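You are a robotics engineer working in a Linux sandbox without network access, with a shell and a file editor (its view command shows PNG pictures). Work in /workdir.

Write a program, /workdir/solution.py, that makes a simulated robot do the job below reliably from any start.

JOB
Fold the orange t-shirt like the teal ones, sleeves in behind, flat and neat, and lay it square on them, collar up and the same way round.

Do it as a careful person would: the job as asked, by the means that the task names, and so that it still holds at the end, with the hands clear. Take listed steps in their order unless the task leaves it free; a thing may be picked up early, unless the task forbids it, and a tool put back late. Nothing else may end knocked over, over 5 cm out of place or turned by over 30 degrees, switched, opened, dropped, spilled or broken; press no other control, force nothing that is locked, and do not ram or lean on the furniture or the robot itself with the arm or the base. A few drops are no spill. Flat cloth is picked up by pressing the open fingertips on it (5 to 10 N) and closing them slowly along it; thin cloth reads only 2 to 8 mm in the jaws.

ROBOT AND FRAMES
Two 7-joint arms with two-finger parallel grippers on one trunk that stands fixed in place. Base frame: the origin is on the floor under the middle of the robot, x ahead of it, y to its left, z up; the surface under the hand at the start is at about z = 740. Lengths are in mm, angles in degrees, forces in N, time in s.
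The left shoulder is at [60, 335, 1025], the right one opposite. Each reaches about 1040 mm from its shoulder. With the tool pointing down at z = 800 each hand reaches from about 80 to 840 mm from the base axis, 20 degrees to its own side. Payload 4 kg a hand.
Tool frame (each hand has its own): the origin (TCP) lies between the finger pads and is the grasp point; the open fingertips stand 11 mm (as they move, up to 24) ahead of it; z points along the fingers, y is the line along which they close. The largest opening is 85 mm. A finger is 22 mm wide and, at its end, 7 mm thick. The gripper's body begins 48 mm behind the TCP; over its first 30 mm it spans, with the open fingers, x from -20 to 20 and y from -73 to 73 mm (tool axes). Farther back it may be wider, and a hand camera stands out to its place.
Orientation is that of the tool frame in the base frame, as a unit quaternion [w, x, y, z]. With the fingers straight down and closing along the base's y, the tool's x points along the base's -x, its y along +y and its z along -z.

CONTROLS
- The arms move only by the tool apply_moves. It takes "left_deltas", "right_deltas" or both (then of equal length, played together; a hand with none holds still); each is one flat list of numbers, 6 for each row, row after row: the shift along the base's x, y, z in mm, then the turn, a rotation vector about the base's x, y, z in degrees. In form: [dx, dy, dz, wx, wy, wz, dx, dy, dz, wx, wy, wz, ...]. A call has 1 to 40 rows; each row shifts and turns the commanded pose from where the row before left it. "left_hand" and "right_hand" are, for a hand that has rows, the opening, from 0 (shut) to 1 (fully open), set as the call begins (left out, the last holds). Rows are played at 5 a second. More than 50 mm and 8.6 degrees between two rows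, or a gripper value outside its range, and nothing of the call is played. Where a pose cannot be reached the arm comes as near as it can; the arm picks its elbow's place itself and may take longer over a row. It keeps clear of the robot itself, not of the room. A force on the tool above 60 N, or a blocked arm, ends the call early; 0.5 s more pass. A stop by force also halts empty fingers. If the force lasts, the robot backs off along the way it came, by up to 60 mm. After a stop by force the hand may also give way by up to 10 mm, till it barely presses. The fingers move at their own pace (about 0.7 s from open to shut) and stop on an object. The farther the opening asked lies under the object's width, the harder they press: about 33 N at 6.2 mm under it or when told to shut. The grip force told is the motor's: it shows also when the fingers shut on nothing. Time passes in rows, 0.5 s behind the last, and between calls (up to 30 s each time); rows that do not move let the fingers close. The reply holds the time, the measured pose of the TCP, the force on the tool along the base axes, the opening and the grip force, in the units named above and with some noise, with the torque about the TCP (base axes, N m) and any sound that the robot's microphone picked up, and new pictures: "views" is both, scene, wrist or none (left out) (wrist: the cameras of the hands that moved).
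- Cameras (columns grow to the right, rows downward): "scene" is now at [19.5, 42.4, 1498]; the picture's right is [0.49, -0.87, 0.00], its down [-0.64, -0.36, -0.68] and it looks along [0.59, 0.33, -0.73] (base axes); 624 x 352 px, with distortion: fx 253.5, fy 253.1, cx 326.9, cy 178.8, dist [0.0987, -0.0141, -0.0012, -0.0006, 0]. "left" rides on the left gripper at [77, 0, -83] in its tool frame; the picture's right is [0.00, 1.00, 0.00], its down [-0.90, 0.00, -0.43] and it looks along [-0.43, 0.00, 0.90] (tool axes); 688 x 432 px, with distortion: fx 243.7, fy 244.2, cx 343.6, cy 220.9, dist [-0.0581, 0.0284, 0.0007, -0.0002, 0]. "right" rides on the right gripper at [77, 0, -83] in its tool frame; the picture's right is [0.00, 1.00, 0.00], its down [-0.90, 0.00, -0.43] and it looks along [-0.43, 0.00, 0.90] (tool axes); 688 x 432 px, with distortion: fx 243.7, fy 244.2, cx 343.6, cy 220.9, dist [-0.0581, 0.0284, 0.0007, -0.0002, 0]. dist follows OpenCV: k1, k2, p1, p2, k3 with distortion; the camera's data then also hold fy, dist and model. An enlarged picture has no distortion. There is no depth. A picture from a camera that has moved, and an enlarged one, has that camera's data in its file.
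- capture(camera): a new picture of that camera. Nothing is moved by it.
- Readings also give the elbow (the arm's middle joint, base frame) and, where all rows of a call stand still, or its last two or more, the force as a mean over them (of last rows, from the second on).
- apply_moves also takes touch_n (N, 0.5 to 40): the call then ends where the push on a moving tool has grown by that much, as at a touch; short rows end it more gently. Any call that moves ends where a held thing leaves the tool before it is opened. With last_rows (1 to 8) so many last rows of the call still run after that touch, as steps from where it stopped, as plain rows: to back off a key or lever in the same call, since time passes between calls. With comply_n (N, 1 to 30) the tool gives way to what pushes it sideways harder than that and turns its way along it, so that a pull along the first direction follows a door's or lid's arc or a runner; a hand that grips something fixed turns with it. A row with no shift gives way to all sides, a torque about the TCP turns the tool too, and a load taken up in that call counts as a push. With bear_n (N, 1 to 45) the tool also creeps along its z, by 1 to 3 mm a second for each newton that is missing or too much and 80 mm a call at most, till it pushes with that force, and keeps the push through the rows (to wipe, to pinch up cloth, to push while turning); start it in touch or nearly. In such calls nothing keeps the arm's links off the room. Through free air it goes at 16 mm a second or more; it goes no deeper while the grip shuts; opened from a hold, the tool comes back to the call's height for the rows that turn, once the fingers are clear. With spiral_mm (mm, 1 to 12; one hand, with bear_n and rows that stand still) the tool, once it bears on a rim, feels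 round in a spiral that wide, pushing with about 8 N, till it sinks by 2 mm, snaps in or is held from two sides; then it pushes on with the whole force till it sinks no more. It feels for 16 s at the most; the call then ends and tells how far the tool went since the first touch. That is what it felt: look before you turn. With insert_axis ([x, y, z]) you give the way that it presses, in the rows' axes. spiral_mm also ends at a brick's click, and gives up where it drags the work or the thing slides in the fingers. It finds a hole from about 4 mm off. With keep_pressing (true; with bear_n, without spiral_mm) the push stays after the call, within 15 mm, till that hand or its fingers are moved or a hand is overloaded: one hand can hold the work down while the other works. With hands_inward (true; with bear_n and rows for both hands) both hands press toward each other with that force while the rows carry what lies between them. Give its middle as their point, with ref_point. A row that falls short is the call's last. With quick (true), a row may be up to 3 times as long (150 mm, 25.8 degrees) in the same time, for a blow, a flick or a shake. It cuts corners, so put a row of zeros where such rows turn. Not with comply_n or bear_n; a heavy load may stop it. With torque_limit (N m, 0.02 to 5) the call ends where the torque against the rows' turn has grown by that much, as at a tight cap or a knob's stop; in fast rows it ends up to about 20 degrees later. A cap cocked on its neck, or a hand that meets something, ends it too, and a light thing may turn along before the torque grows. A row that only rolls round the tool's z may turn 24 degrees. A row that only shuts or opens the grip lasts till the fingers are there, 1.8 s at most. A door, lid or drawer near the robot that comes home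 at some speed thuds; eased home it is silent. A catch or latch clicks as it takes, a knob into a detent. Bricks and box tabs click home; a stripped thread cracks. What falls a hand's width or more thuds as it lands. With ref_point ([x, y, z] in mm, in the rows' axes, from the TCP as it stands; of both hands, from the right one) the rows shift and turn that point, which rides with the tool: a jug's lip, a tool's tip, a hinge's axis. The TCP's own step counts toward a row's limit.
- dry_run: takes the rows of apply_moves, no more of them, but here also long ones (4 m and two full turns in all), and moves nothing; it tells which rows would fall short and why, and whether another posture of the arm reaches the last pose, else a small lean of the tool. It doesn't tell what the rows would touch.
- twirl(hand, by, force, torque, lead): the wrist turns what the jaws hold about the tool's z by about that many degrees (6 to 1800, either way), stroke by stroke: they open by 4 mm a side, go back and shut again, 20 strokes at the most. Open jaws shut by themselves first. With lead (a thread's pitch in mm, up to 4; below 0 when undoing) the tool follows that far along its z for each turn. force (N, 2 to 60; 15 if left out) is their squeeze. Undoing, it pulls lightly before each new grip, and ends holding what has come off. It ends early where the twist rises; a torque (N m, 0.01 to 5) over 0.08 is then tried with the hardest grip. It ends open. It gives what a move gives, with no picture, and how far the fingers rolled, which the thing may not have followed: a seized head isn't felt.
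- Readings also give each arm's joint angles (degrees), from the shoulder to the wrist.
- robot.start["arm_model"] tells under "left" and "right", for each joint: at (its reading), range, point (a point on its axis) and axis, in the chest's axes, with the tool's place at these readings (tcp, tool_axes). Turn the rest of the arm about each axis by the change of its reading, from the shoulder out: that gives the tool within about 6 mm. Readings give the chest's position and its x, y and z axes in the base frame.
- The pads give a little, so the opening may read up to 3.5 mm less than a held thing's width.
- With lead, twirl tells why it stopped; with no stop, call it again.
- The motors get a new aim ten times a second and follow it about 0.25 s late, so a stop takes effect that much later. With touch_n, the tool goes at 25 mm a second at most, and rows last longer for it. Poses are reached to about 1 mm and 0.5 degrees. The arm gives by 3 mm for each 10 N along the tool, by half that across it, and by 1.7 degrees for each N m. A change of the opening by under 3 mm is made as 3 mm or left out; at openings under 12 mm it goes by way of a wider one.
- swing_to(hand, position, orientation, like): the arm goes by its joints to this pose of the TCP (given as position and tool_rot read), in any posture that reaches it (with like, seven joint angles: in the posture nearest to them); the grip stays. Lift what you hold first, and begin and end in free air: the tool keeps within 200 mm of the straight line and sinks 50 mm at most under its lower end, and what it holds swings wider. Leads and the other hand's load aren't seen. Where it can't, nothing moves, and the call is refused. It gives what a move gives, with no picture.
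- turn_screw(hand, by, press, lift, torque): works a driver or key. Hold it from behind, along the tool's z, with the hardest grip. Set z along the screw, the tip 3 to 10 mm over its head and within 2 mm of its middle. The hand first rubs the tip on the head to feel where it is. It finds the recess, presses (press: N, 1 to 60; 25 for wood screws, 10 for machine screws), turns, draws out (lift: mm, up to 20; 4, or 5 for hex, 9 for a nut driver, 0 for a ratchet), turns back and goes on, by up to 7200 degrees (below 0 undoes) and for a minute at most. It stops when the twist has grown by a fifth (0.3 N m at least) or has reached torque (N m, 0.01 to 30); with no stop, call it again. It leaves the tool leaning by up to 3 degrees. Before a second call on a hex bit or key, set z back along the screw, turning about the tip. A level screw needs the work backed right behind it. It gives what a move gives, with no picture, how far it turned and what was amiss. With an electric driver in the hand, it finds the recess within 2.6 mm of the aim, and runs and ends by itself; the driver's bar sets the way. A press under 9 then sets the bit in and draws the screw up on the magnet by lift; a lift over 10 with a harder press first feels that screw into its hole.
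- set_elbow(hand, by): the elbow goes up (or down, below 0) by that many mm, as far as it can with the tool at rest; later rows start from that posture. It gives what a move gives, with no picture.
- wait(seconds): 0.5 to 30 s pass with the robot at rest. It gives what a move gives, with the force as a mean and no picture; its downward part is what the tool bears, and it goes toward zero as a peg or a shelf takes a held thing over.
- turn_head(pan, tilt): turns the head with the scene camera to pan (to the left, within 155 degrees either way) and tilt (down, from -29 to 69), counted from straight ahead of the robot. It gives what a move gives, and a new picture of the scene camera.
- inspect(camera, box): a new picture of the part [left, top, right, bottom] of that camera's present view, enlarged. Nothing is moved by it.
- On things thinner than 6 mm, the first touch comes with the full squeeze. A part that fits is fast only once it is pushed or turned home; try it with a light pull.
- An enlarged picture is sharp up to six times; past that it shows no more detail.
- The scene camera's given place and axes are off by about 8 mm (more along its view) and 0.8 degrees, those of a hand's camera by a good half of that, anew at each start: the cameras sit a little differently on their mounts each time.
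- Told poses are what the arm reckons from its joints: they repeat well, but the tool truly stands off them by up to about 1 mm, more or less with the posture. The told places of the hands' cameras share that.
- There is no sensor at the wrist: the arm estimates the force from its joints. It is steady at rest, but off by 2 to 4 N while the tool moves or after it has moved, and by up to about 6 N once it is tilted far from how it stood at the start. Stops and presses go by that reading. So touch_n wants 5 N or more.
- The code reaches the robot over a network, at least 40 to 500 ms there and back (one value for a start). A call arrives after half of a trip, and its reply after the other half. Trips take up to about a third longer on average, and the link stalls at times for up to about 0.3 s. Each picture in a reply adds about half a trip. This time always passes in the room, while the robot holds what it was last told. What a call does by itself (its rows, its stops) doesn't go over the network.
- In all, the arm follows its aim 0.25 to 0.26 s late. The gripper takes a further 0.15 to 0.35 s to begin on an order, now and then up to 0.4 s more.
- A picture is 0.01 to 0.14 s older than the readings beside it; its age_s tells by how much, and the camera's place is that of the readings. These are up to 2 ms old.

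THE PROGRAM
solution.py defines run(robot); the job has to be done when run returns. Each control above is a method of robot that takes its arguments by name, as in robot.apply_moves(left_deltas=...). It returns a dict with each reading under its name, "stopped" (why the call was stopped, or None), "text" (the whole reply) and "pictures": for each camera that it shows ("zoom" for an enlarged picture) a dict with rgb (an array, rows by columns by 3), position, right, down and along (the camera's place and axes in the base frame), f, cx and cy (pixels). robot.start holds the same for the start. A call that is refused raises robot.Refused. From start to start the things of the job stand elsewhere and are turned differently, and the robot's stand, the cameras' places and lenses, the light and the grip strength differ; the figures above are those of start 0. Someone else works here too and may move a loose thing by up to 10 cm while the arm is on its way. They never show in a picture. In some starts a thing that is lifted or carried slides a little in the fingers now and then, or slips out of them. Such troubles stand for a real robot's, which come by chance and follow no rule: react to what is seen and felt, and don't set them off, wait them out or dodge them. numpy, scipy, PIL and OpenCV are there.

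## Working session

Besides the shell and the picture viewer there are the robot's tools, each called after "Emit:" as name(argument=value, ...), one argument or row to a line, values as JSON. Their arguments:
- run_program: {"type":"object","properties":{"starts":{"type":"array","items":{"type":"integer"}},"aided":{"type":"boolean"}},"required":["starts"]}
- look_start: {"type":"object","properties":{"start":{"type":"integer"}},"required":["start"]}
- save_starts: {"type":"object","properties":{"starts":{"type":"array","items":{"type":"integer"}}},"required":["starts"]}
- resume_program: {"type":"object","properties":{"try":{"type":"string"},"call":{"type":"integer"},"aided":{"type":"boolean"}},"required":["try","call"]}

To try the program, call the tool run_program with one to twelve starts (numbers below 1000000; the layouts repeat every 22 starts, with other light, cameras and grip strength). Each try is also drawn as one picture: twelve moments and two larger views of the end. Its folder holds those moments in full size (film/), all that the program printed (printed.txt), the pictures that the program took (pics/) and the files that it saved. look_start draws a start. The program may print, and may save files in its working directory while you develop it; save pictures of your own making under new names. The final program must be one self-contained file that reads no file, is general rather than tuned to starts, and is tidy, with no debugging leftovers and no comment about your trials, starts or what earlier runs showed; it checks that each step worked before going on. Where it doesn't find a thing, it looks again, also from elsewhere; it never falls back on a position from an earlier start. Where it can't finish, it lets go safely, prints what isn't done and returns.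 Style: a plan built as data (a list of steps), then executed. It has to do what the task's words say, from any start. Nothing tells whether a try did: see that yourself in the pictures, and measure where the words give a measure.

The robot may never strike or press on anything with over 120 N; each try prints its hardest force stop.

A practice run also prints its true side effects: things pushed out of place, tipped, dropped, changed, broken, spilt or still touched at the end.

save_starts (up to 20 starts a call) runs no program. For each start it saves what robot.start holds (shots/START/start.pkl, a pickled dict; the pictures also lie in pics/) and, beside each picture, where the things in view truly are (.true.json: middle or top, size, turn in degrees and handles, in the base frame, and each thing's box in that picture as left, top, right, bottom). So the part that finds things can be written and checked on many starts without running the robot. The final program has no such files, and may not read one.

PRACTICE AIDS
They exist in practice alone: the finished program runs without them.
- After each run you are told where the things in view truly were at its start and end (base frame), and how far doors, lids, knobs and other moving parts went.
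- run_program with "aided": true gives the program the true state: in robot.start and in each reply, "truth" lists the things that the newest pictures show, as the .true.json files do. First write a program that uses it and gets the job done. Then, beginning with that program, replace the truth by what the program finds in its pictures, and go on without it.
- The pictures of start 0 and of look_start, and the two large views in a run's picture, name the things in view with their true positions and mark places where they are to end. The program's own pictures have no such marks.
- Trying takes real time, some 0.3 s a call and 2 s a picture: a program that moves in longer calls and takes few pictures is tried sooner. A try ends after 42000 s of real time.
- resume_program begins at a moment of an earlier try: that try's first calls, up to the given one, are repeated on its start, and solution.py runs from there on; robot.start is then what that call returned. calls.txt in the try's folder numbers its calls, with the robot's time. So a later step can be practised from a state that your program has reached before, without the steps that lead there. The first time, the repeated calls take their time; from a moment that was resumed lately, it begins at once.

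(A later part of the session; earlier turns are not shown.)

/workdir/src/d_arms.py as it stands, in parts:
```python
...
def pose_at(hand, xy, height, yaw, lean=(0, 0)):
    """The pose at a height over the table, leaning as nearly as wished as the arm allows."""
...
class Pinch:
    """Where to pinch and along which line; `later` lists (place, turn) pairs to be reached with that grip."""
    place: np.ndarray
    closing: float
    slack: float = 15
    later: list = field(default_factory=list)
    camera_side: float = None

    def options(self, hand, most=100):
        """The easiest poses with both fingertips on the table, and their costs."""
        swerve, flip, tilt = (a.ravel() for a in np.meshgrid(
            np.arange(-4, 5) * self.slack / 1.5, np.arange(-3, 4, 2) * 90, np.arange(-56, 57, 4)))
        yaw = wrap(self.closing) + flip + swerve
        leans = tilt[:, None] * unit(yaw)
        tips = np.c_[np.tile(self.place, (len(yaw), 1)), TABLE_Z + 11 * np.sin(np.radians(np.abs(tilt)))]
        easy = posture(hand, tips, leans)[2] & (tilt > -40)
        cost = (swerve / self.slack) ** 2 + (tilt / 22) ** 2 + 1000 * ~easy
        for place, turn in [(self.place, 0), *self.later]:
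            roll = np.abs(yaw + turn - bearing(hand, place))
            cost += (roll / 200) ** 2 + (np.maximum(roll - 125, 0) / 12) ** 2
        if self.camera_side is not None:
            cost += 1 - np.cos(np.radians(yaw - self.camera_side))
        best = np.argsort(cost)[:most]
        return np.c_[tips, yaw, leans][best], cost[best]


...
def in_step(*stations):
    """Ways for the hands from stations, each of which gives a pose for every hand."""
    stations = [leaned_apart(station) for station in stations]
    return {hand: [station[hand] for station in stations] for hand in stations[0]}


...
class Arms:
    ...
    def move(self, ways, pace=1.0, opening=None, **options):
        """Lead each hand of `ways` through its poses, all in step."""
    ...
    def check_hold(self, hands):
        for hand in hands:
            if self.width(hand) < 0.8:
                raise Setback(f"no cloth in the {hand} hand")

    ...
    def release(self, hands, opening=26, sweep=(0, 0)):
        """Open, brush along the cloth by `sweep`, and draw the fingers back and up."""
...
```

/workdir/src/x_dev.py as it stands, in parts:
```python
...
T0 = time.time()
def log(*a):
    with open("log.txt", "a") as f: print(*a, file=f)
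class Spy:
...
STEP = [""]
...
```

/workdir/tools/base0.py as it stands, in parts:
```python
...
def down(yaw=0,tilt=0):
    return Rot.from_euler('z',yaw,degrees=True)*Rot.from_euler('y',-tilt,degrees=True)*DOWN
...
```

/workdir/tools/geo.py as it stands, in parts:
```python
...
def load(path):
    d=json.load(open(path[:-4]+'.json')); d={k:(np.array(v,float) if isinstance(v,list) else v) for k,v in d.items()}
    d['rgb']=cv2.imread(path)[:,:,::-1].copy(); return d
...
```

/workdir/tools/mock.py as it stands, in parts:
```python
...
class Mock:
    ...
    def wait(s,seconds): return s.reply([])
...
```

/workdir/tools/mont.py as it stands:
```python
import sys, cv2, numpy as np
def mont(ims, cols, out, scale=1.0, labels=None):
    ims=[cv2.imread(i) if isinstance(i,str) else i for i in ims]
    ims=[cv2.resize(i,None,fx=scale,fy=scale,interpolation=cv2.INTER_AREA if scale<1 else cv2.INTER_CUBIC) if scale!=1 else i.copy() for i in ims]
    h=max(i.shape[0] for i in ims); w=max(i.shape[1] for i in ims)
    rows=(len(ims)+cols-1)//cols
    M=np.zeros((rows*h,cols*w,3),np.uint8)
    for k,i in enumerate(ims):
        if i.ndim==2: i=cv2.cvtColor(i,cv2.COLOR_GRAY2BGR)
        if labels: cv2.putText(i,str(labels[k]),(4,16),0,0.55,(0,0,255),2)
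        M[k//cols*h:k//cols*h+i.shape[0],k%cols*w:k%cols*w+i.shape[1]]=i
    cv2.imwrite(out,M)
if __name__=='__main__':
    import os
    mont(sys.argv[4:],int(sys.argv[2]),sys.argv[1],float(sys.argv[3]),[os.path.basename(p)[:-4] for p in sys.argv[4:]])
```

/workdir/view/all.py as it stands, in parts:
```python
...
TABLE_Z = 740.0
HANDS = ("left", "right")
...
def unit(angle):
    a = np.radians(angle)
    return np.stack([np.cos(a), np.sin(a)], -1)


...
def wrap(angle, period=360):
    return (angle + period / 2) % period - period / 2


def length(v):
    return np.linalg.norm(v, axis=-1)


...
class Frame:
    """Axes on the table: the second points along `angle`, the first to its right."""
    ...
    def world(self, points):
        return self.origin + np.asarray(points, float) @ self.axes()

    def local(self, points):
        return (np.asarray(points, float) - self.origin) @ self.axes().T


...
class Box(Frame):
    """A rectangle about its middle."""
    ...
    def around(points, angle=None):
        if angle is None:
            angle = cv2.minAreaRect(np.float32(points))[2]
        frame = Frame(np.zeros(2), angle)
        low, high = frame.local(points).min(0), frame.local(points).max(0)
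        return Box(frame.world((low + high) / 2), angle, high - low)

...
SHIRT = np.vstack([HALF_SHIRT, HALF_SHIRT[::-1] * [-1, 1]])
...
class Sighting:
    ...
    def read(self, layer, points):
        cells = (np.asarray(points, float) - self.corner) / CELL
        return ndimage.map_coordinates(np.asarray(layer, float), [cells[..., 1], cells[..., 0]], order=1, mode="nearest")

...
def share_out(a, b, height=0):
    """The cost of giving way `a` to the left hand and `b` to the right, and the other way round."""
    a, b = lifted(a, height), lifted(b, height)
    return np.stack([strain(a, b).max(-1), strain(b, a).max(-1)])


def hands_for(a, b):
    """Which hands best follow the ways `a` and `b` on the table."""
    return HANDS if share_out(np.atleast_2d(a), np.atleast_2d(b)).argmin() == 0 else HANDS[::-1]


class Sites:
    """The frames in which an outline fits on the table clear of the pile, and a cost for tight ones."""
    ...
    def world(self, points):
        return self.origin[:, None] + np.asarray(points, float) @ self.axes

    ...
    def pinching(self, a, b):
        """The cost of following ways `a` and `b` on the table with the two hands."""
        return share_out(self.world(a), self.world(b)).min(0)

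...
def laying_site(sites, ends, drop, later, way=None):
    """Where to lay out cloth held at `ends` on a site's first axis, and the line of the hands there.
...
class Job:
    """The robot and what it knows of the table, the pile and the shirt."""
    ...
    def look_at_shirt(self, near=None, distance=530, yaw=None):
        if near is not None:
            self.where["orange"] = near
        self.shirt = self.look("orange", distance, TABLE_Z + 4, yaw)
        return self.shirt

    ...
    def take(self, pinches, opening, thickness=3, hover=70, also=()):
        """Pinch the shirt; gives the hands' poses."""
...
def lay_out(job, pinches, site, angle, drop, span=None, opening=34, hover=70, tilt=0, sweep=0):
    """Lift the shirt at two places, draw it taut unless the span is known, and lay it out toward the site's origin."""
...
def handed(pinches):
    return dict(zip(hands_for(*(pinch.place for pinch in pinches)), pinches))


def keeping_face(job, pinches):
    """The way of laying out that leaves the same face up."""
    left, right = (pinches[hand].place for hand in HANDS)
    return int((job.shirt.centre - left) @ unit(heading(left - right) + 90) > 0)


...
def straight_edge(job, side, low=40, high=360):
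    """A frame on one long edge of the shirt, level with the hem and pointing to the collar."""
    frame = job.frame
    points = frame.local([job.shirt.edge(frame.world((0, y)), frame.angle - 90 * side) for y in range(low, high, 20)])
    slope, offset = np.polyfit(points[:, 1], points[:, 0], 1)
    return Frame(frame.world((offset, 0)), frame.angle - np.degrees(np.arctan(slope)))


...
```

View /workdir/view/a.png

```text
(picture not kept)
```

```bash
cd /workdir && P=runs/012_start2/pics && python3 tools/mont.py view/a.png 3 0.9 $P/090_right.png $P/090_scene.png $P/091_right.png $P/091_scene.png $P/092_right.png $P/092_scene.png $P/078_scene.png $P/078_left.png $P/006_zoom.png; cat runs/012_start2/calls.txt | sed -n 55,75p | cut -c1-150; ls runs/012_start2 runs/012_start2/film
```

```text
55 131.7 s apply_moves
56 133.5 s apply_moves
57 135.2 s apply_moves
58 140.2 s apply_moves
59 140.4 s capture
60 140.8 s inspect
61 144.1 s apply_moves
62 146.9 s apply_moves
63 148.0 s apply_moves
64 149.7 s apply_moves
65 152.3 s apply_moves
66 155.2 s apply_moves
67 156.8 s apply_moves
68 158.3 s apply_moves
69 162.4 s apply_moves
70 162.7 s capture
71 163.1 s inspect
72 166.0 s apply_moves
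73 167.5 s apply_moves
74 168.6 s apply_moves
75 170.3 s apply_moves
runs/012_start2:
calls.txt
film
film.png
log.txt
look01.pkl
look02.pkl
look03.pkl
look04.pkl
look05.pkl
look06.pkl
look07.pkl
look08.pkl
pics
printed.txt
solution.py

runs/012_start2/film:
00_0s.png
01_13s.png
02_35s.png
03_48s.png
04_69s.png
05_82s.png
06_98s.png
07_116s.png
08_132s.png
09_152s.png
10_173s.png
11_189s.png
```

View /workdir/view/a.png

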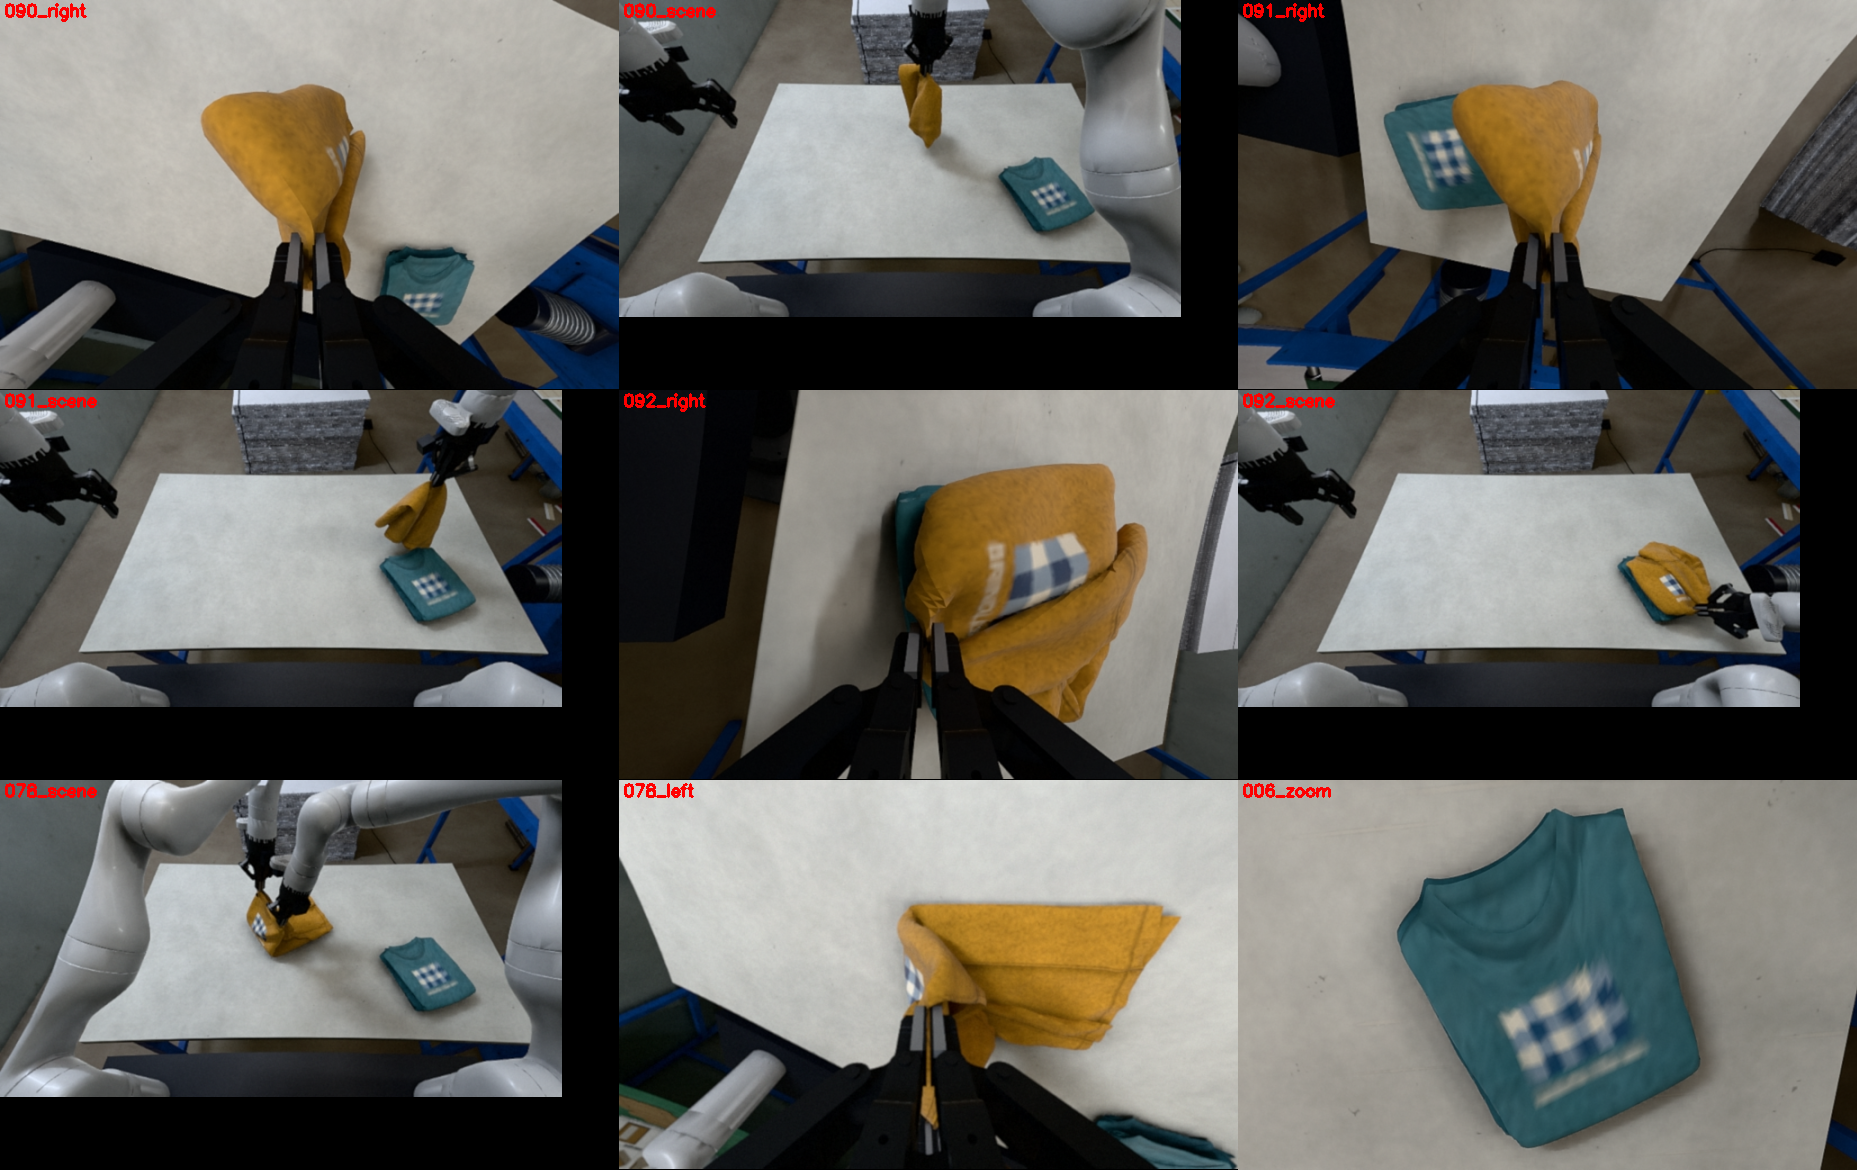

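```bash
cd /workdir
cat > tools/state.py <<'E'
"""state.py RUN LOOKNO : write the job's state at a look into src/x_state.py for resuming"""
import sys,pickle,numpy as np
r=pickle.load(open(f'/workdir/runs/{sys.argv[1]}/look{int(sys.argv[2]):02d}.pkl','rb'))
def L(x):
    if isinstance(x,dict): return {k:L(v) for k,v in x.items()}
    if isinstance(x,(tuple,list)): return [L(v) for v in x]
    return None if x is None else np.round(np.asarray(x,float),3).tolist()
s={k:L(r.get(k)) for k in ('mounts','table','pile','frame','near')}
open('/workdir/src/x_state.py','w').write(f'STATE = {s}\n'); print('call',r['n'],s['frame'])
E
python3 - <<'E'
import re
p='/workdir/src/x_dev.py'; s=open(p).read()
s+='''def restore(job):
    A = np.array
    job.mounts = {k: A(v) for k, v in STATE["mounts"].items()}
    job.table, job.pile = (Box(A(STATE[k][0]), STATE[k][1], A(STATE[k][2])) for k in ("table", "pile"))
    job.frame = STATE["frame"] and Frame(A(STATE["frame"][0]), STATE["frame"][1])
    job.where = dict(orange=A(STATE["near"]), teal=job.pile.origin); job.pile_top = TABLE_Z + 42
    job.arms.reading = job.robot.wait(seconds=0.5)
'''
open(p,'w').write(s)
p='/workdir/src/d_arms.py'; s=open(p).read()
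s=s.replace("    camera_side: float = None\n","    camera_side: float = None\n    heel: float = 0\n")
s=s.replace("leans = tilt[:, None] * unit(yaw)\n","leans = tilt[:, None] * unit(yaw) + self.heel * unit(self.closing)\n")
open(p,'w').write(s)
E
cp src/y_exp.py tools/y_exp_012.py
cat > src/y_exp.py <<'E'
def side_under(job):
    """first side by mountain pinch, flap down"""
    frame, w, inset = job.frame, 97, 12
    choices = [[job.shirt.edge(frame.world((w * side, 200)), frame.angle + turn, inset) for turn in (180, 0)] for side in (-1, 1)]
    pick = int(np.argmin([share_out(a[None], b[None]).min() for a, b in choices]))
    side, (hem, shoulder) = 2 * pick - 1, choices[pick]
    pinches = handed([Pinch(place, frame.angle + 90) for place in (hem, shoulder)])
    half = length(shoulder - hem) / 2
    def on_site(points):
        points = np.asarray(points, float)
        return np.c_[side * (points[:, 1] - inset - half), points[:, 0] + w]
    sites = Sites(job.table, job.pile, on_site(np.maximum(SHIRT, [-w, 0])))
    later = sites.pinching(on_site([(97, 15), (-60, 15)]), on_site([(97, 400), (-60, 400)]))
    turn = wrap(job.pile.angle - (sites.angle - 90 * side))
    later += sites.pinching(on_site([(-80, 210)]), on_site([(80, 210)])) + (np.maximum(np.abs(turn) - 60, 0) / 30) ** 2
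    site, angle = laying_site(sites, (-half, half), 340, later, keeping_face(job, pinches))
    lay_out(job, pinches, site, angle, 340, 2 * half - 4, 30, tilt=40, sweep=15)
    job.frame, job.open_side = Frame(site.world(on_site([(0, 0)])[0]), site.angle - 90 * side), -side
    job.look_at_shirt(site.world((0, 160)), 430, site.angle)

def second_under(job):
    arms, side = job.arms, job.open_side
    edge = straight_edge(job, -side)
    frame = job.frame = Frame(edge.world((95 * side, 0)), edge.angle)
    inward = unit(frame.angle + 90 * side)
    places = [job.shirt.edge(frame.world((95 * side, 200)), frame.angle + turn, 12) for turn in (180, 0)]
    pinches = handed([Pinch(p, frame.angle + 90, later=[(p + 160 * inward, 0)]) for p in places])
    poses = job.take(pinches, 32)
    def way(*pts): return in_step(*({h: pose_at(h, p[:2] + x * inward, z, p[3], p[4:] + t * inward) for h, p in poses.items()} for x, z, t in pts))
    arms.move(way((15, 50, 0), (80, 125, 0), (165, 168, 0), (165, 168, 0)), pace=0.8, views="both")
    arms.move(way((135, 140, 0), (60, 68, 20), (15, 25, 35), (0, 8, 35)), pace=0.7, views="both")
    arms.release(HANDS, sweep=-15 * inward)
    job.look_at_shirt(frame.world((0, 215)), 330, frame.angle + 90)

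def strip_frame(job):
    edges = [straight_edge(job, side) for side in (-1, 1)]
    frame = Frame((edges[0].origin + edges[1].origin) / 2, (edges[0].angle + edges[1].angle) / 2)
    return frame, frame.local(job.shirt.outline)[:, 1].max()

def carry(job, box, places, closing, opening, up, down, heel=0, sweep=0, thickness=12, pace=0.7, wide=40):
    """up/down: (x scale, y shift, height, lean along y, lean inward) in the package's / pile's frame"""
    arms, pile, top = job.arms, job.pile, job.pile_top - TABLE_Z
    grips = box.local(places)
    hands = hands_for(*pile.world(grips))
    grips = dict(zip(hands, grips))
    turn = wrap(pile.angle - box.angle)
    log("carry", box, grips, turn)
    poses = job.take({h: Pinch(box.world(g), box.angle + closing * np.sign(g[0]), 10, [(pile.world(g), turn)], heel=heel) for h, g in grips.items()}, opening, thickness)
    def station(share, sx, dy, z, ly, lin):
        f = Frame(box.origin + share * (pile.origin - box.origin), box.angle + share * turn)
        return {h: pose_at(h, f.world(g * [sx, 1] + [0, dy]), z, poses[h][3] + share * turn,
                           ly * unit(f.angle) + lin * unit(f.angle + 90 * np.sign(g[0]))) for h, g in grips.items()}
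    arms.move(in_step(*(station(0, *s) for s in up)), pace=pace, views="both")
    arms.check_hold(HANDS)
    a, b = np.array(up[-1], float), np.array(down[0], float) + [0, 0, top, 0, 0]
    arms.move(in_step(*(station(k, *(a + k * (b - a))) for k in (0.25, 0.5, 0.75, 1, 1))), pace=0.8, views="both")
    arms.move(in_step(*(station(1, *(np.array(s, float) + [0, 0, top, 0, 0])) for s in down[1:])), pace=pace * 0.8, views="both")
    arms.release(HANDS, wide, sweep * unit(pile.angle))
    job.look_at_shirt(pile.origin, 300)

def T7(job):
    frame, end = strip_frame(job)
    box = Frame(frame.world((0, end - 114)), frame.angle)
    places = [job.shirt.edge(box.world((0, -116)), box.angle + t, 16) for t in (90, -90)]
    carry(job, box, places, 0, 44, [(0.98, 0, 60, 0, 0), (0.98, 0, 290, 0, 0)],
          [(0.98, 235, 245, 0, 0), (0.98, 205, 215, 0, 0), (0.98, 100, 135, 10, 0), (0.98, 25, 55, 25, 0), (1, 0, 14, 30, 0)], sweep=-15, thickness=6)

def T1(job):
    box = Box.around(job.shirt.outline, job.frame.angle)
    places = [job.shirt.edge(box.world((x, 0)), box.angle + 180, 12) for x in (-72, 72)]
    carry(job, box, places, 0, 50, [(1, 10, 50, 0, 0), (1, 70, 150, 0, 0), (1, 170, 280, 0, 0)],
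          [(1, 225, 235, 0, 0), (1, 195, 205, 0, 0), (1, 95, 130, 10, 0), (1, 25, 55, 25, 0), (1, 0, 14, 30, 0)], sweep=-15)

def T2(job):
    box = Box.around(job.shirt.outline, job.frame.angle)
    places = [job.shirt.edge(box.world((0, 0)), box.angle + t, 14) for t in (90, -90)]
    carry(job, box, places, 90, 54, [(0.9, 0, 40, 0, 12), (0.7, 0, 80, 0, 18), (0.7, 0, 170, 0, 18)],
          [(0.7, 0, 128, 0, 18), (0.7, 0, 65, 0, 18), (0.9, 0, 35, 0, 15), (1, 0, 12, 0, 10)], heel=6, wide=54)

def T3(job):
    box = Box.around(job.shirt.outline, job.frame.angle)
    places = [job.shirt.edge(box.world((0, 55)), box.angle + t, 14) for t in (90, -90)]
    carry(job, box, places, 90, 54, [(1, -10, 50, 0, 8), (1, -60, 130, 0, 8), (1, -130, 240, 0, 8)],
          [(1, -175, 195, 0, 8), (1, -150, 165, 0, 8), (1, -75, 105, 0, 8), (1, -20, 45, 0, 8), (1, 0, 12, 0, 8)], heel=6, wide=54)

P = {}
def run(robot):
    robot = Spy(robot); job = Job(robot); restore(job)
    try:
        exec(TODO)
    except Exception as e:
        log(traceback.format_exc()); print(repr(e)[:150])
    print("t", robot.last["t"], "real", int(time.time() - T0), STEP)
E
cat > tools/todo.sh <<'E'
#!/bin/bash
# todo.sh RUN LOOKNO 'code'
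cd /workdir; python3 tools/state.py $1 $2; printf 'TODO = """%s"""\n' "$3" > src/z_todo.py; tools/build.sh
E
chmod +x tools/todo.sh; cat tools/build.sh; cat tools/mock.py
```

```text
#!/bin/sh
# build.sh dev | final
cd /workdir
if [ "$1" = final ]; then cat src/[a-w]_*.py > solution.py; else cat src/[a-z]_*.py > solution.py; fi
python3 -m py_compile solution.py && wc -l solution.py
import sys,os,types,pickle,numpy as np,cv2
from scipy.spatial.transform import Rotation as R
S=types.ModuleType('S'); sys.modules['S']=S
exec(compile(open('/workdir/solution.py').read(),'/workdir/solution.py','exec'),S.__dict__)
os.makedirs('/tmp/mock',exist_ok=True); os.chdir('/tmp/mock'); os.system('rm -f log.txt *.pkl')
import json
class Mock:
    class Refused(Exception): pass
    def __init__(s,k,table):
        s.d=pickle.load(open(f'/workdir/shots/{k}/start.pkl','rb')); s.pics=s.d['pictures']
        import glob
        T=[]
        for f in glob.glob(f'/workdir/shots/{k}/pics/*.true.json'):
            t=json.load(open(f)); T+=t if isinstance(t,list) else t['things']
        teal=[t for t in T if 'teal' in t['name']][0]; o=[t for t in T if 'orange' in t['name']][0]
        s.table=S.Box(np.array(table,float),0,np.array([1200.,700])); s.pile=S.Box(np.array(teal['centre'][:2],float),teal['yaw']+90,np.array([189.,229]))
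        s.set('survey',S.Frame(np.array(o['centre'][:2],float),0)); s.yaw={h:S.Arms(types.SimpleNamespace(start=s.d)).pose(h)[3] for h in S.HANDS}
        s.start=s.reply(['scene','left','right'])
    def set(s,step,F,side=1):
        poly={'survey':[(-90,-80),(90,-80),(100,90),(-80,100)],'trail':[(0,-230),(140,70),(40,250),(-70,200)],'open':np.minimum(S.SHIRT,[999,335])*[1,-1]+[0,175],'hem':S.SHIRT-[0,215],'first':(np.maximum(S.SHIRT,[-97,0])-[63,210])*[side,1],'second':np.clip(S.SHIRT,[-97,0],[97,999])-[0,215],
              'side':[(-95,-215),(152,-215),(152,50),(230,130),(60,215),(-95,200)],'half':[(-95,-110),(95,-110),(95,110),(-95,110)],'carry':[(-95,-110),(95,-110),(95,110),(-95,110)]}[step]
        s.poly=F.world(poly); s.own=s.poly[[0,-1,3,-4]] if len(poly)>8 else s.poly[[1,2,3,0]]
    def render(s,cam):
        p=dict(s.pics[cam])
        if cam!='scene':
            w,x,y,z=s.d[cam+'_tool_rot']; r=R.from_quat([x,y,z,w])
            p.update(position=np.array(s.d[cam+'_position'])+r.apply([77,0,-83]),right=r.apply([0,1,0]),down=r.apply([-.903,0,-.43]),along=r.apply([-.43,0,.903]))
        v=S.View(cam,p,np.zeros(6)); im=np.full(p['rgb'].shape,70,np.uint8)
        for poly,z,c in((s.table.corners(),740,(220,220,220)),(s.pile.corners(),770,(50,120,130)),(s.pile.world([(-45,-60),(45,-60),(45,10),(-45,10)]),782,(60,80,150)),(s.poly,744,(200,140,30))):
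            cv2.fillPoly(im,[np.int32(v.project(S.along_outline(poly,10),z))],c)
        p['rgb']=im; return p
    def reply(s,cams,stopped=None):
        return dict(s.d,pictures={c:s.render(c) for c in cams},stopped=stopped,truth=[dict(name='orange',own_corners=s.own.round().tolist())])
    def turn_head(s,pan,tilt):
        r=R.from_euler('yz',[tilt,pan],degrees=True); s.pics['scene'].update(right=r.apply([0,-1,0]),down=r.apply([0,0,-1]),along=r.apply([1,0,0])); return s.reply(['scene'])
    def capture(s,camera): return s.reply([camera])
    def inspect(s,camera,box): r=s.reply([camera]); r['pictures']={'zoom':r['pictures'][camera]}; return r
    def swing_to(s,**k): return s.reply([])
    def set_elbow(s,hand,by): return s.reply([])
    def wait(s,seconds): return s.reply([])
    def apply_moves(s,views=None,quick=False,**kw):
        s.d=dict(s.d); hs=[h for h in S.HANDS if h+'_deltas' in kw]; json.dumps(kw)
        for h in hs:
            rows=np.array(kw[h+'_deltas']).reshape(-1,6); k=3 if quick else 1
            assert 1<=len(rows)<=40 and S.length(rows[:,:3]).max()<=50*k and S.length(rows[:,3:]).max()<=8.6*k,rows
            if 'touch_n' in kw: rows=rows[:3]
            w,x,y,z=s.d[h+'_tool_rot']; r=R.from_quat([x,y,z,w])
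            for row in rows:
                r=R.from_rotvec(row[3:],degrees=True)*r; a=r.apply([0,0,1]); lean=np.degrees(np.arccos(np.clip(-a[2],-1,1)))*S.unit(S.heading(a))
                s.yaw[h]+=S.wrap(S.heading((S.leaning(lean).inv()*r).apply([1,0,0]))-s.yaw[h])
            q=r.as_quat(); s.d[h+'_tool_rot']=[q[3],*q[:3]]; p=s.d[h+'_position']=np.array(s.d[h+'_position'])+rows[:,:3].sum(0)
            e,wr,easy=S.posture(h,p+24*a,lean); s.d[h+'_elbow']=e; j7=S.SIDE[h]*(S.heading(wr-e)-s.yaw[h]); s.d[h+'_joint angles']=[0]*6+[j7]
            if S.length(wr-S.SHOULDER[h])>725 or abs(j7)>165: print('   uneasy',S.STEP,h,p,lean,j7)
            if h+'_hand' in kw: assert 0<=kw[h+'_hand']<=1; s.d[h+'_gripper_width']=round(max(85*kw[h+'_hand'],3))
        s.d['t']=round(s.d['t']+len(rows)/5+.8,1)
        return s.reply({None:[],'none':[],'scene':['scene'],'wrist':hs,'both':['scene']+hs}[views])
_las=S.Job.look_at_shirt
def las(job,near=None,distance=530,yaw=None):
    if near is not None: job.robot.r.set(S.STEP[0],S.Frame(near,job.frame.angle if job.frame else SITE[0]),getattr(job,'open_side',1))
    return _las(job,near,distance,yaw)
S.Job.look_at_shirt=las
SITE=[0]; _bs=S.laying_site
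def bs(*a):
    r=_bs(*a); SITE[0]=r[0].angle; return r
S.laying_site=bs
TABLES={0:(650,350),1:(550,-250),2:(550,-50),3:(650,-350),16:(650,-350),6:(600,-100),7:(600,-100),9:(700,-100),18:(700,-100),11:(550,-400),13:(550,50),15:(550,50),20:(550,-300)}
if __name__=='__main__':
    for k in map(int,sys.argv[1:]):
        print('start',k); S.run(Mock(k,TABLES[k]))
```

```bash
cd /workdir && tools/todo.sh 012_start2 7 'for T in (T1, T2, T3):
    step("half", job.look_at_shirt, np.array(STATE["near"]), 300); step("carry", T, job)' && python3 tools/mock.py 2 && grep -v LOOK /tmp/mock/log.txt | cut -c1-150 | grep -v -e capture -e inspect | sed 's/F\[0,0,0\] //g; s/ j3=0//g' | head -24
tools/todo.sh 012_start2 4 'step("hem", job.look_at_shirt, job.where["orange"], 560, 165)
job.frame = fit_shirt(job.shirt).frame
step("first", side_under, job); step("second", second_under, job); step("carry", T7, job)' && python3 tools/mock.py 2 && grep -v LOOK /tmp/mock/log.txt | cut -c1-150 | grep -v -e capture -e inspect | sed 's/F\[0,0,0\] //g; s/ j3=0//g' | tail -25
```

```text
call 71 [[541.577, 65.183], -61.852]
1210 solution.py
start 2
   uneasy ['carry'] right [ 315.1 -511.2  815.3] [25.8 25.6] 172.60376023744806
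   uneasy ['carry'] right [ 315.1 -511.2  815.3] [25.8 25.6] 172.60376023744806
   uneasy ['carry'] right [ 290.6 -528.7  888.7] [20. 24.] 172.87193809870806
t 77.4 real 2 ['carry']
#1 [0s t=0.0] wait  
== half
#2 [0s t=3.2] mv12 l:[380,350,300,3,0,0] w85 r:[558,-56,300,29,0,0] w85 
== carry
carry Box(origin=array([602.4, -32.2]), angle=-61.852, size=array([189.2, 219.1])) {'left': array([-72., -97.]), 'right': array([ 72., -97.])} 83.3179
pinch cost 4.628601467377539
#5 [0s t=6.8] mv14 l:[620,87,74,-152,-21,-11] w85 r:[493,19,73,21,15,6] w85 
#6 [0s t=8.2] mv3 l:[620,87,16,-152,-21,-11] w50 r:[493,19,15,21,15,6] w50 
#7 [0s t=9.4] mv2 bear_n l:[620,87,14,-152,-21,-11] w50 r:[493,19,13,21,15,6] w50 
#8 [0s t=10.4] mv1 bear_n l:[620,87,14,-152,-21,-11] w3 r:[493,19,13,21,15,6] w3 
#9 [0s t=13.6] mv12 l:[700,-63,280,-152,8,-28] w3 r:[573,-131,280,21,26,14] w3 
#10 [1s t=17.8] mv17 l:[482,-285,277,-69,16,-27] w3 r:[535,-419,277,105,-2,6] w3 
#11 [1s t=21.6] mv15 l:[272,-367,56,-69,15,-19] w3 r:[325,-501,56,105,26,26] w3 
#12 [1s t=22.6] mv1 l:[272,-367,56,-69,15,-19] w40 r:[325,-501,56,105,26,26] w40 
#13 [1s t=24.0] mv3 l:[251,-363,131,-69,12,-20] w40 r:[299,-519,128,105,20,24] w40 
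#14 [1s t=28.4] mv18 l:[380,350,300,3,0,0] w85 r:[341,-389,300,-11,0,0] w85 
== half
#17 [1s t=30.2] mv5 l:[380,350,300,3,0,0] w85 r:[558,-56,300,29,0,0] w85 
== carry
carry Box(origin=array([602.4, -32.2]), angle=-61.852, size=array([189.2, 219.4])) {'left': array([-80.,  -0.]), 'right': array([80., -0.])} 83.317999
pinch cost 1.3345807558197234
#20 [1s t=33.6] mv13 l:[673,6,73,-62,2,-17] w85 r:[532,-70,72,-62,0,13] w85 
#21 [1s t=35.0] mv3 l:[673,6,15,-62,2,-17] w54 r:[532,-70,14,-62,0,13] w54 
#22 [1s t=36.2] mv2 bear_n l:[673,6,13,-62,2,-17] w54 r:[532,-70,12,-62,0,13] w54 
call 37 None
1211 solution.py
start 2
t 63.8 real 2 ['carry']
#14 [2s t=23.6] mv11 l:[380,350,300,3,0,0] w85 r:[486,-131,429,75,0,4] w85 
== second
pinch cost 0.14441489538184427
#17 [2s t=26.4] mv10 l:[316,22,70,-15,0,0] w85 r:[690,-80,70,-15,0,0] w85 
#18 [2s t=27.8] mv3 l:[316,22,3,-15,0,0] w32 r:[690,-80,3,-15,0,0] w32 
#19 [2s t=29.0] mv2 bear_n l:[316,22,1,-15,0,0] w32 r:[690,-80,1,-15,0,0] w32 
#20 [2s t=30.0] mv1 bear_n l:[316,22,1,-15,0,0] w3 r:[690,-80,1,-15,0,0] w3 
#21 [2s t=32.6] mv9 l:[272,-137,168,-15,0,0] w3 r:[646,-239,168,-15,0,0] w3 
#22 [2s t=35.8] mv12 l:[316,22,8,-15,-20,-32] w3 r:[690,-80,8,-15,4,-20] w3 
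#23 [2s t=36.8] mv1 l:[316,22,8,-15,-20,-32] w26 r:[690,-80,8,-15,4,-20] w26 
#24 [2s t=38.2] mv3 l:[330,52,80,-15,-20,-32] w26 r:[690,-56,84,-15,8,-16] w26 
#25 [2s t=41.0] mv10 l:[380,350,300,3,0,0] w85 r:[477,-169,330,75,0,0] w85 
== carry
carry Frame(origin=array([ 591.6, -149.7]), angle=np.float64(-15.42550088408143)) {'left': array([ -80., -116.]), 'right': array([  80., -116.])} 36.8
pinch cost 0.6603854856321558
#28 [2s t=44.8] mv15 l:[501,-42,71,-105,-1,-4] w85 r:[459,-196,71,-105,1,4] w85 
#29 [2s t=46.2] mv3 l:[501,-42,7,-105,-1,-4] w44 r:[459,-196,7,-105,1,4] w44 
#30 [2s t=47.4] mv2 bear_n l:[501,-42,5,-105,-1,-4] w44 r:[459,-196,5,-105,1,4] w44 
#31 [2s t=48.4] mv1 bear_n l:[501,-42,5,-105,-1,-4] w3 r:[459,-196,5,-105,1,4] w3 
#32 [2s t=51.2] mv10 l:[501,-43,290,-105,0,0] w3 r:[459,-194,290,-105,2,6] w3 
#33 [2s t=54.4] mv12 l:[471,-282,287,-69,12,-16] w3 r:[529,-428,287,-69,0,0] w3 
#34 [2s t=58.2] mv15 l:[252,-367,56,-69,12,-4] w3 r:[310,-516,56,-69,24,16] w3 
#35 [2s t=59.2] mv1 l:[252,-367,56,-69,12,-4] w40 r:[310,-516,56,-69,24,16] w40 
#36 [2s t=60.6] mv3 l:[234,-370,134,-69,8,-8] w40 r:[286,-529,131,-69,20,16] w40 
#37 [2s t=63.8] mv12 l:[380,350,300,3,0,0] w85 r:[341,-389,300,-11,0,0] w85 
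```

Emit:
resume_program(
  try="012_start2",
  call=37,
  aided=true,
)

```text
start 2: the program ran to its end; ended at 182 s after 39 calls; force stops 0; side effects: none; picture: runs/013_start2/film.png
truly, at the start (base frame, mm): orange t-shirt middle [522.0, 23.0, 775.0], its own corners (two of the hem, then the upper outer ends) [[534.0, -21.0, 743.0], [535.0, 20.0, 741.0], [587.0, 78.0, 741.0], [423.0, -10.0, 741.0]], the middle of its top edge [501.0, 74.0, 746.0], 21% lying open; folded teal t-shirt middle [393.0, -397.0, 771.0], turned -68.0 degrees; folded teal t-shirt middle [401.0, -389.0, 750.0], turned -71.0 degrees
truly, at the end (base frame, mm): orange t-shirt middle [359.0, -410.0, 794.0], its own corners (two of the hem, then the upper outer ends) [[408.0, -320.0, 789.0], [444.0, -498.0, 743.0], [433.0, -406.0, 783.0], [394.0, -380.0, 785.0]], the middle of its top edge [463.0, -354.0, 783.0], 33% lying open; folded teal t-shirt middle [393.0, -397.0, 771.0], turned -68.0 degrees; folded teal t-shirt middle [401.0, -389.0, 750.0], turned -71.0 degrees
t 181.1 real 3206 ['carry']
```

```bash
cd /workdir && R=$(ls runs | tail -1) && python3 tools/looks.py $R -c 4 -s 1.6 -H 280 -p; grep -v -e LOOK -e capture -e inspect runs/$R/log.txt | cut -c1-170 | grep -A1 -e "mv1 bear" -e == -e Error -e Setback
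```

```text
== hem
#2 [1326s t=87.1] mv4 l:[383,157,536,-15,16,-4] F[-2,-2,-1] w85.1 j3=-34 r:[380,-349,300,-3,0,0] F[1,0,0] w84.7 j3=-3 
== first
site Frame(origin=array([347.7, 129.4]), angle=-30.0) 0 0.47750229568411384
--
#8 [1644s t=104.8] mv1 bear_n l:[365,54,2,-14,0,0] F[0,-1,7] w4.1 j3=-26 r:[743,-37,4,156,11,-4] F[0,1,7] w4.1 j3=-13 
#9 [1735s t=107.8] mv10 l:[444,149,352,-66,0,0] F[-1,0,-1] w3.7 j3=-56 r:[594,-205,348,103,-1,0] F[0,1,-1] w3.7 j3=-11 
--
== second
pinch cost 0.29923343030075594
--
#20 [2324s t=133.9] mv1 bear_n l:[603,205,2,63,1,0] F[-1,-1,6] w4.1 j3=13 r:[426,-132,3,63,0,0] F[0,1,7] w3.7 j3=9 
#21 [2409s t=136.7] mv9 l:[452,282,164,63,-1,0] F[-1,-1,0] w4.1 j3=17 r:[276,-56,165,63,0,0] F[0,0,0] w3.7 j3=10 
--
== carry
carry Frame(origin=array([485. , 181.3]), angle=np.float64(62.94946692071418)) {'left': array([ -80., -116.]), 'right': array([  80., -116.])} -41.48346692071419
--
#31 [2811s t=160.6] mv1 bear_n l:[362,113,4,-27,1,0] F[0,0,7] w5.9 j3=-15 r:[505,44,4,-27,-7,4] F[-2,0,6] w4.8 j3=8 
#32 [2903s t=164.4] mv10 l:[362,115,288,-27,-1,0] F[0,1,-1] w4.4 j3=-27 r:[499,41,284,-27,-6,2] F[0,0,0] w4.8 j3=11 
```

View /workdir/view/a.png

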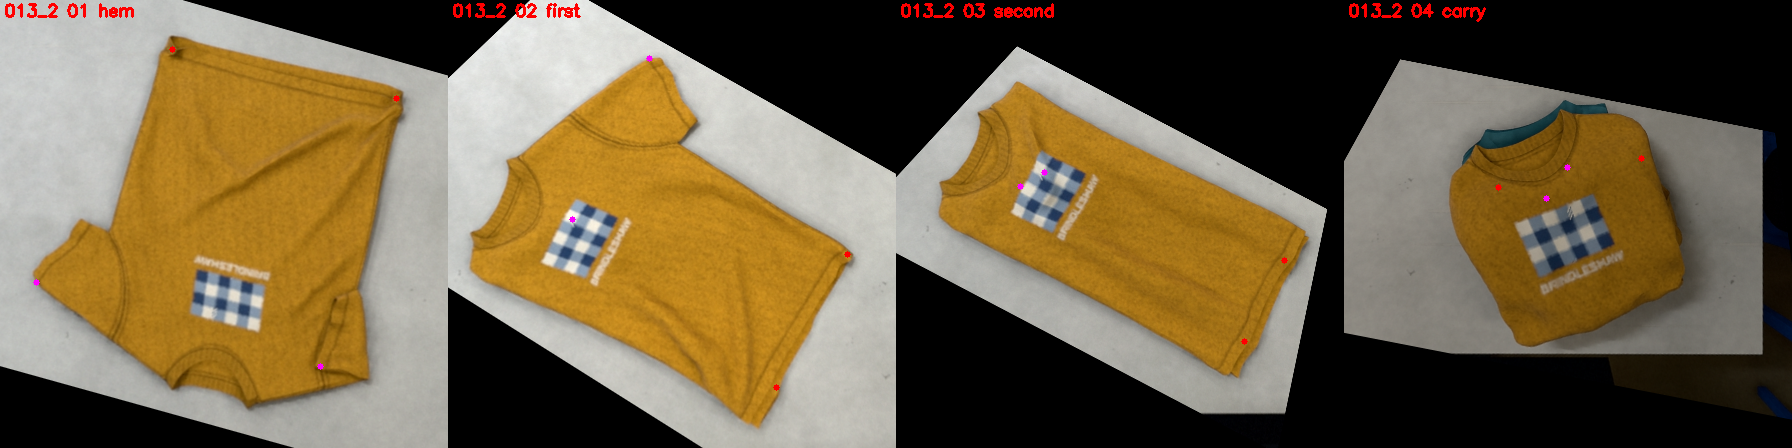

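```bash
cd /workdir && R=013_start2; ls runs/$R/pics | grep png | tail -22 | tr '\n' ' '; grep -v -e LOOK -e capture -e inspect runs/$R/log.txt | cut -c1-170 | tail -11; python3 tools/mont.py view/a.png 3 0.9 $(ls runs/$R/pics/*.png | tail -13 | head -9) $(ls runs/$R/film/* | tail -3)
```

```text
077_scene.png 079_left.png 079_right.png 082_left.png 083_zoom.png 084_left.png 084_right.png 087_left.png 087_right.png 089_left.png 089_right.png 089_scene.png 090_left.png 090_right.png 090_scene.png 091_left.png 091_right.png 091_scene.png 093_left.png 093_right.png 095_right.png 096_zoom.png pinch cost 0.3059085123782924
#28 [2613s t=152.3] mv12 l:[361,114,70,-27,0,0] F[-1,0,0] w85.1 j3=-22 r:[502,42,71,-27,-7,4] F[0,1,0] w85.1 j3=10 
#29 [2625s t=153.8] mv3 l:[361,115,6,-28,0,0] F[-1,0,1] w44.0 j3=-16 r:[504,41,7,-27,-7,3] F[1,0,0] w44.0 j3=9 
#30 [2651s t=154.9] mv2 bear_n l:[361,114,2,-27,0,0] F[-1,-1,6] w44.4 j3=-15 r:[504,42,2,-27,-7,4] F[2,-1,4] w44.0 j3=9 
#31 [2811s t=160.6] mv1 bear_n l:[362,113,4,-27,1,0] F[0,0,7] w5.9 j3=-15 r:[505,44,4,-27,-7,4] F[-2,0,6] w4.8 j3=8 
#32 [2903s t=164.4] mv10 l:[362,115,288,-27,-1,0] F[0,1,-1] w4.4 j3=-27 r:[499,41,284,-27,-6,2] F[0,0,0] w4.8 j3=11 
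#33 [3008s t=169.1] mv17 l:[472,-282,287,-69,12,-16] F[0,0,0] w4.4 j3=-30 r:[529,-428,287,-68,0,0] F[2,2,0] w4.4 j3=29 
#34 [3116s t=173.4] mv15 l:[251,-366,56,-68,12,-4] F[-1,-1,0] w4.4 j3=-23 r:[311,-516,56,-69,24,16] F[-1,2,1] w4.4 j3=8 
#35 [3168s t=175.3] mv1 l:[252,-366,56,-68,12,-4] F[-2,-1,0] w40.3 j3=-23 r:[311,-516,56,-69,24,16] F[-1,2,1] w40.3 j3=8 
#36 [3194s t=177.4] mv3 l:[234,-370,134,-69,8,-8] F[-2,0,0] w40.3 j3=-26 r:[287,-530,132,-69,20,16] F[-2,0,0] w40.3 j3=17 
#37 [3203s t=181.1] mv12 l:[379,351,300,3,0,0] F[0,-1,-1] w85.1 j3=-7 r:[341,-389,301,-11,0,0] F[0,0,-2] w85.1 j3=-10 
```

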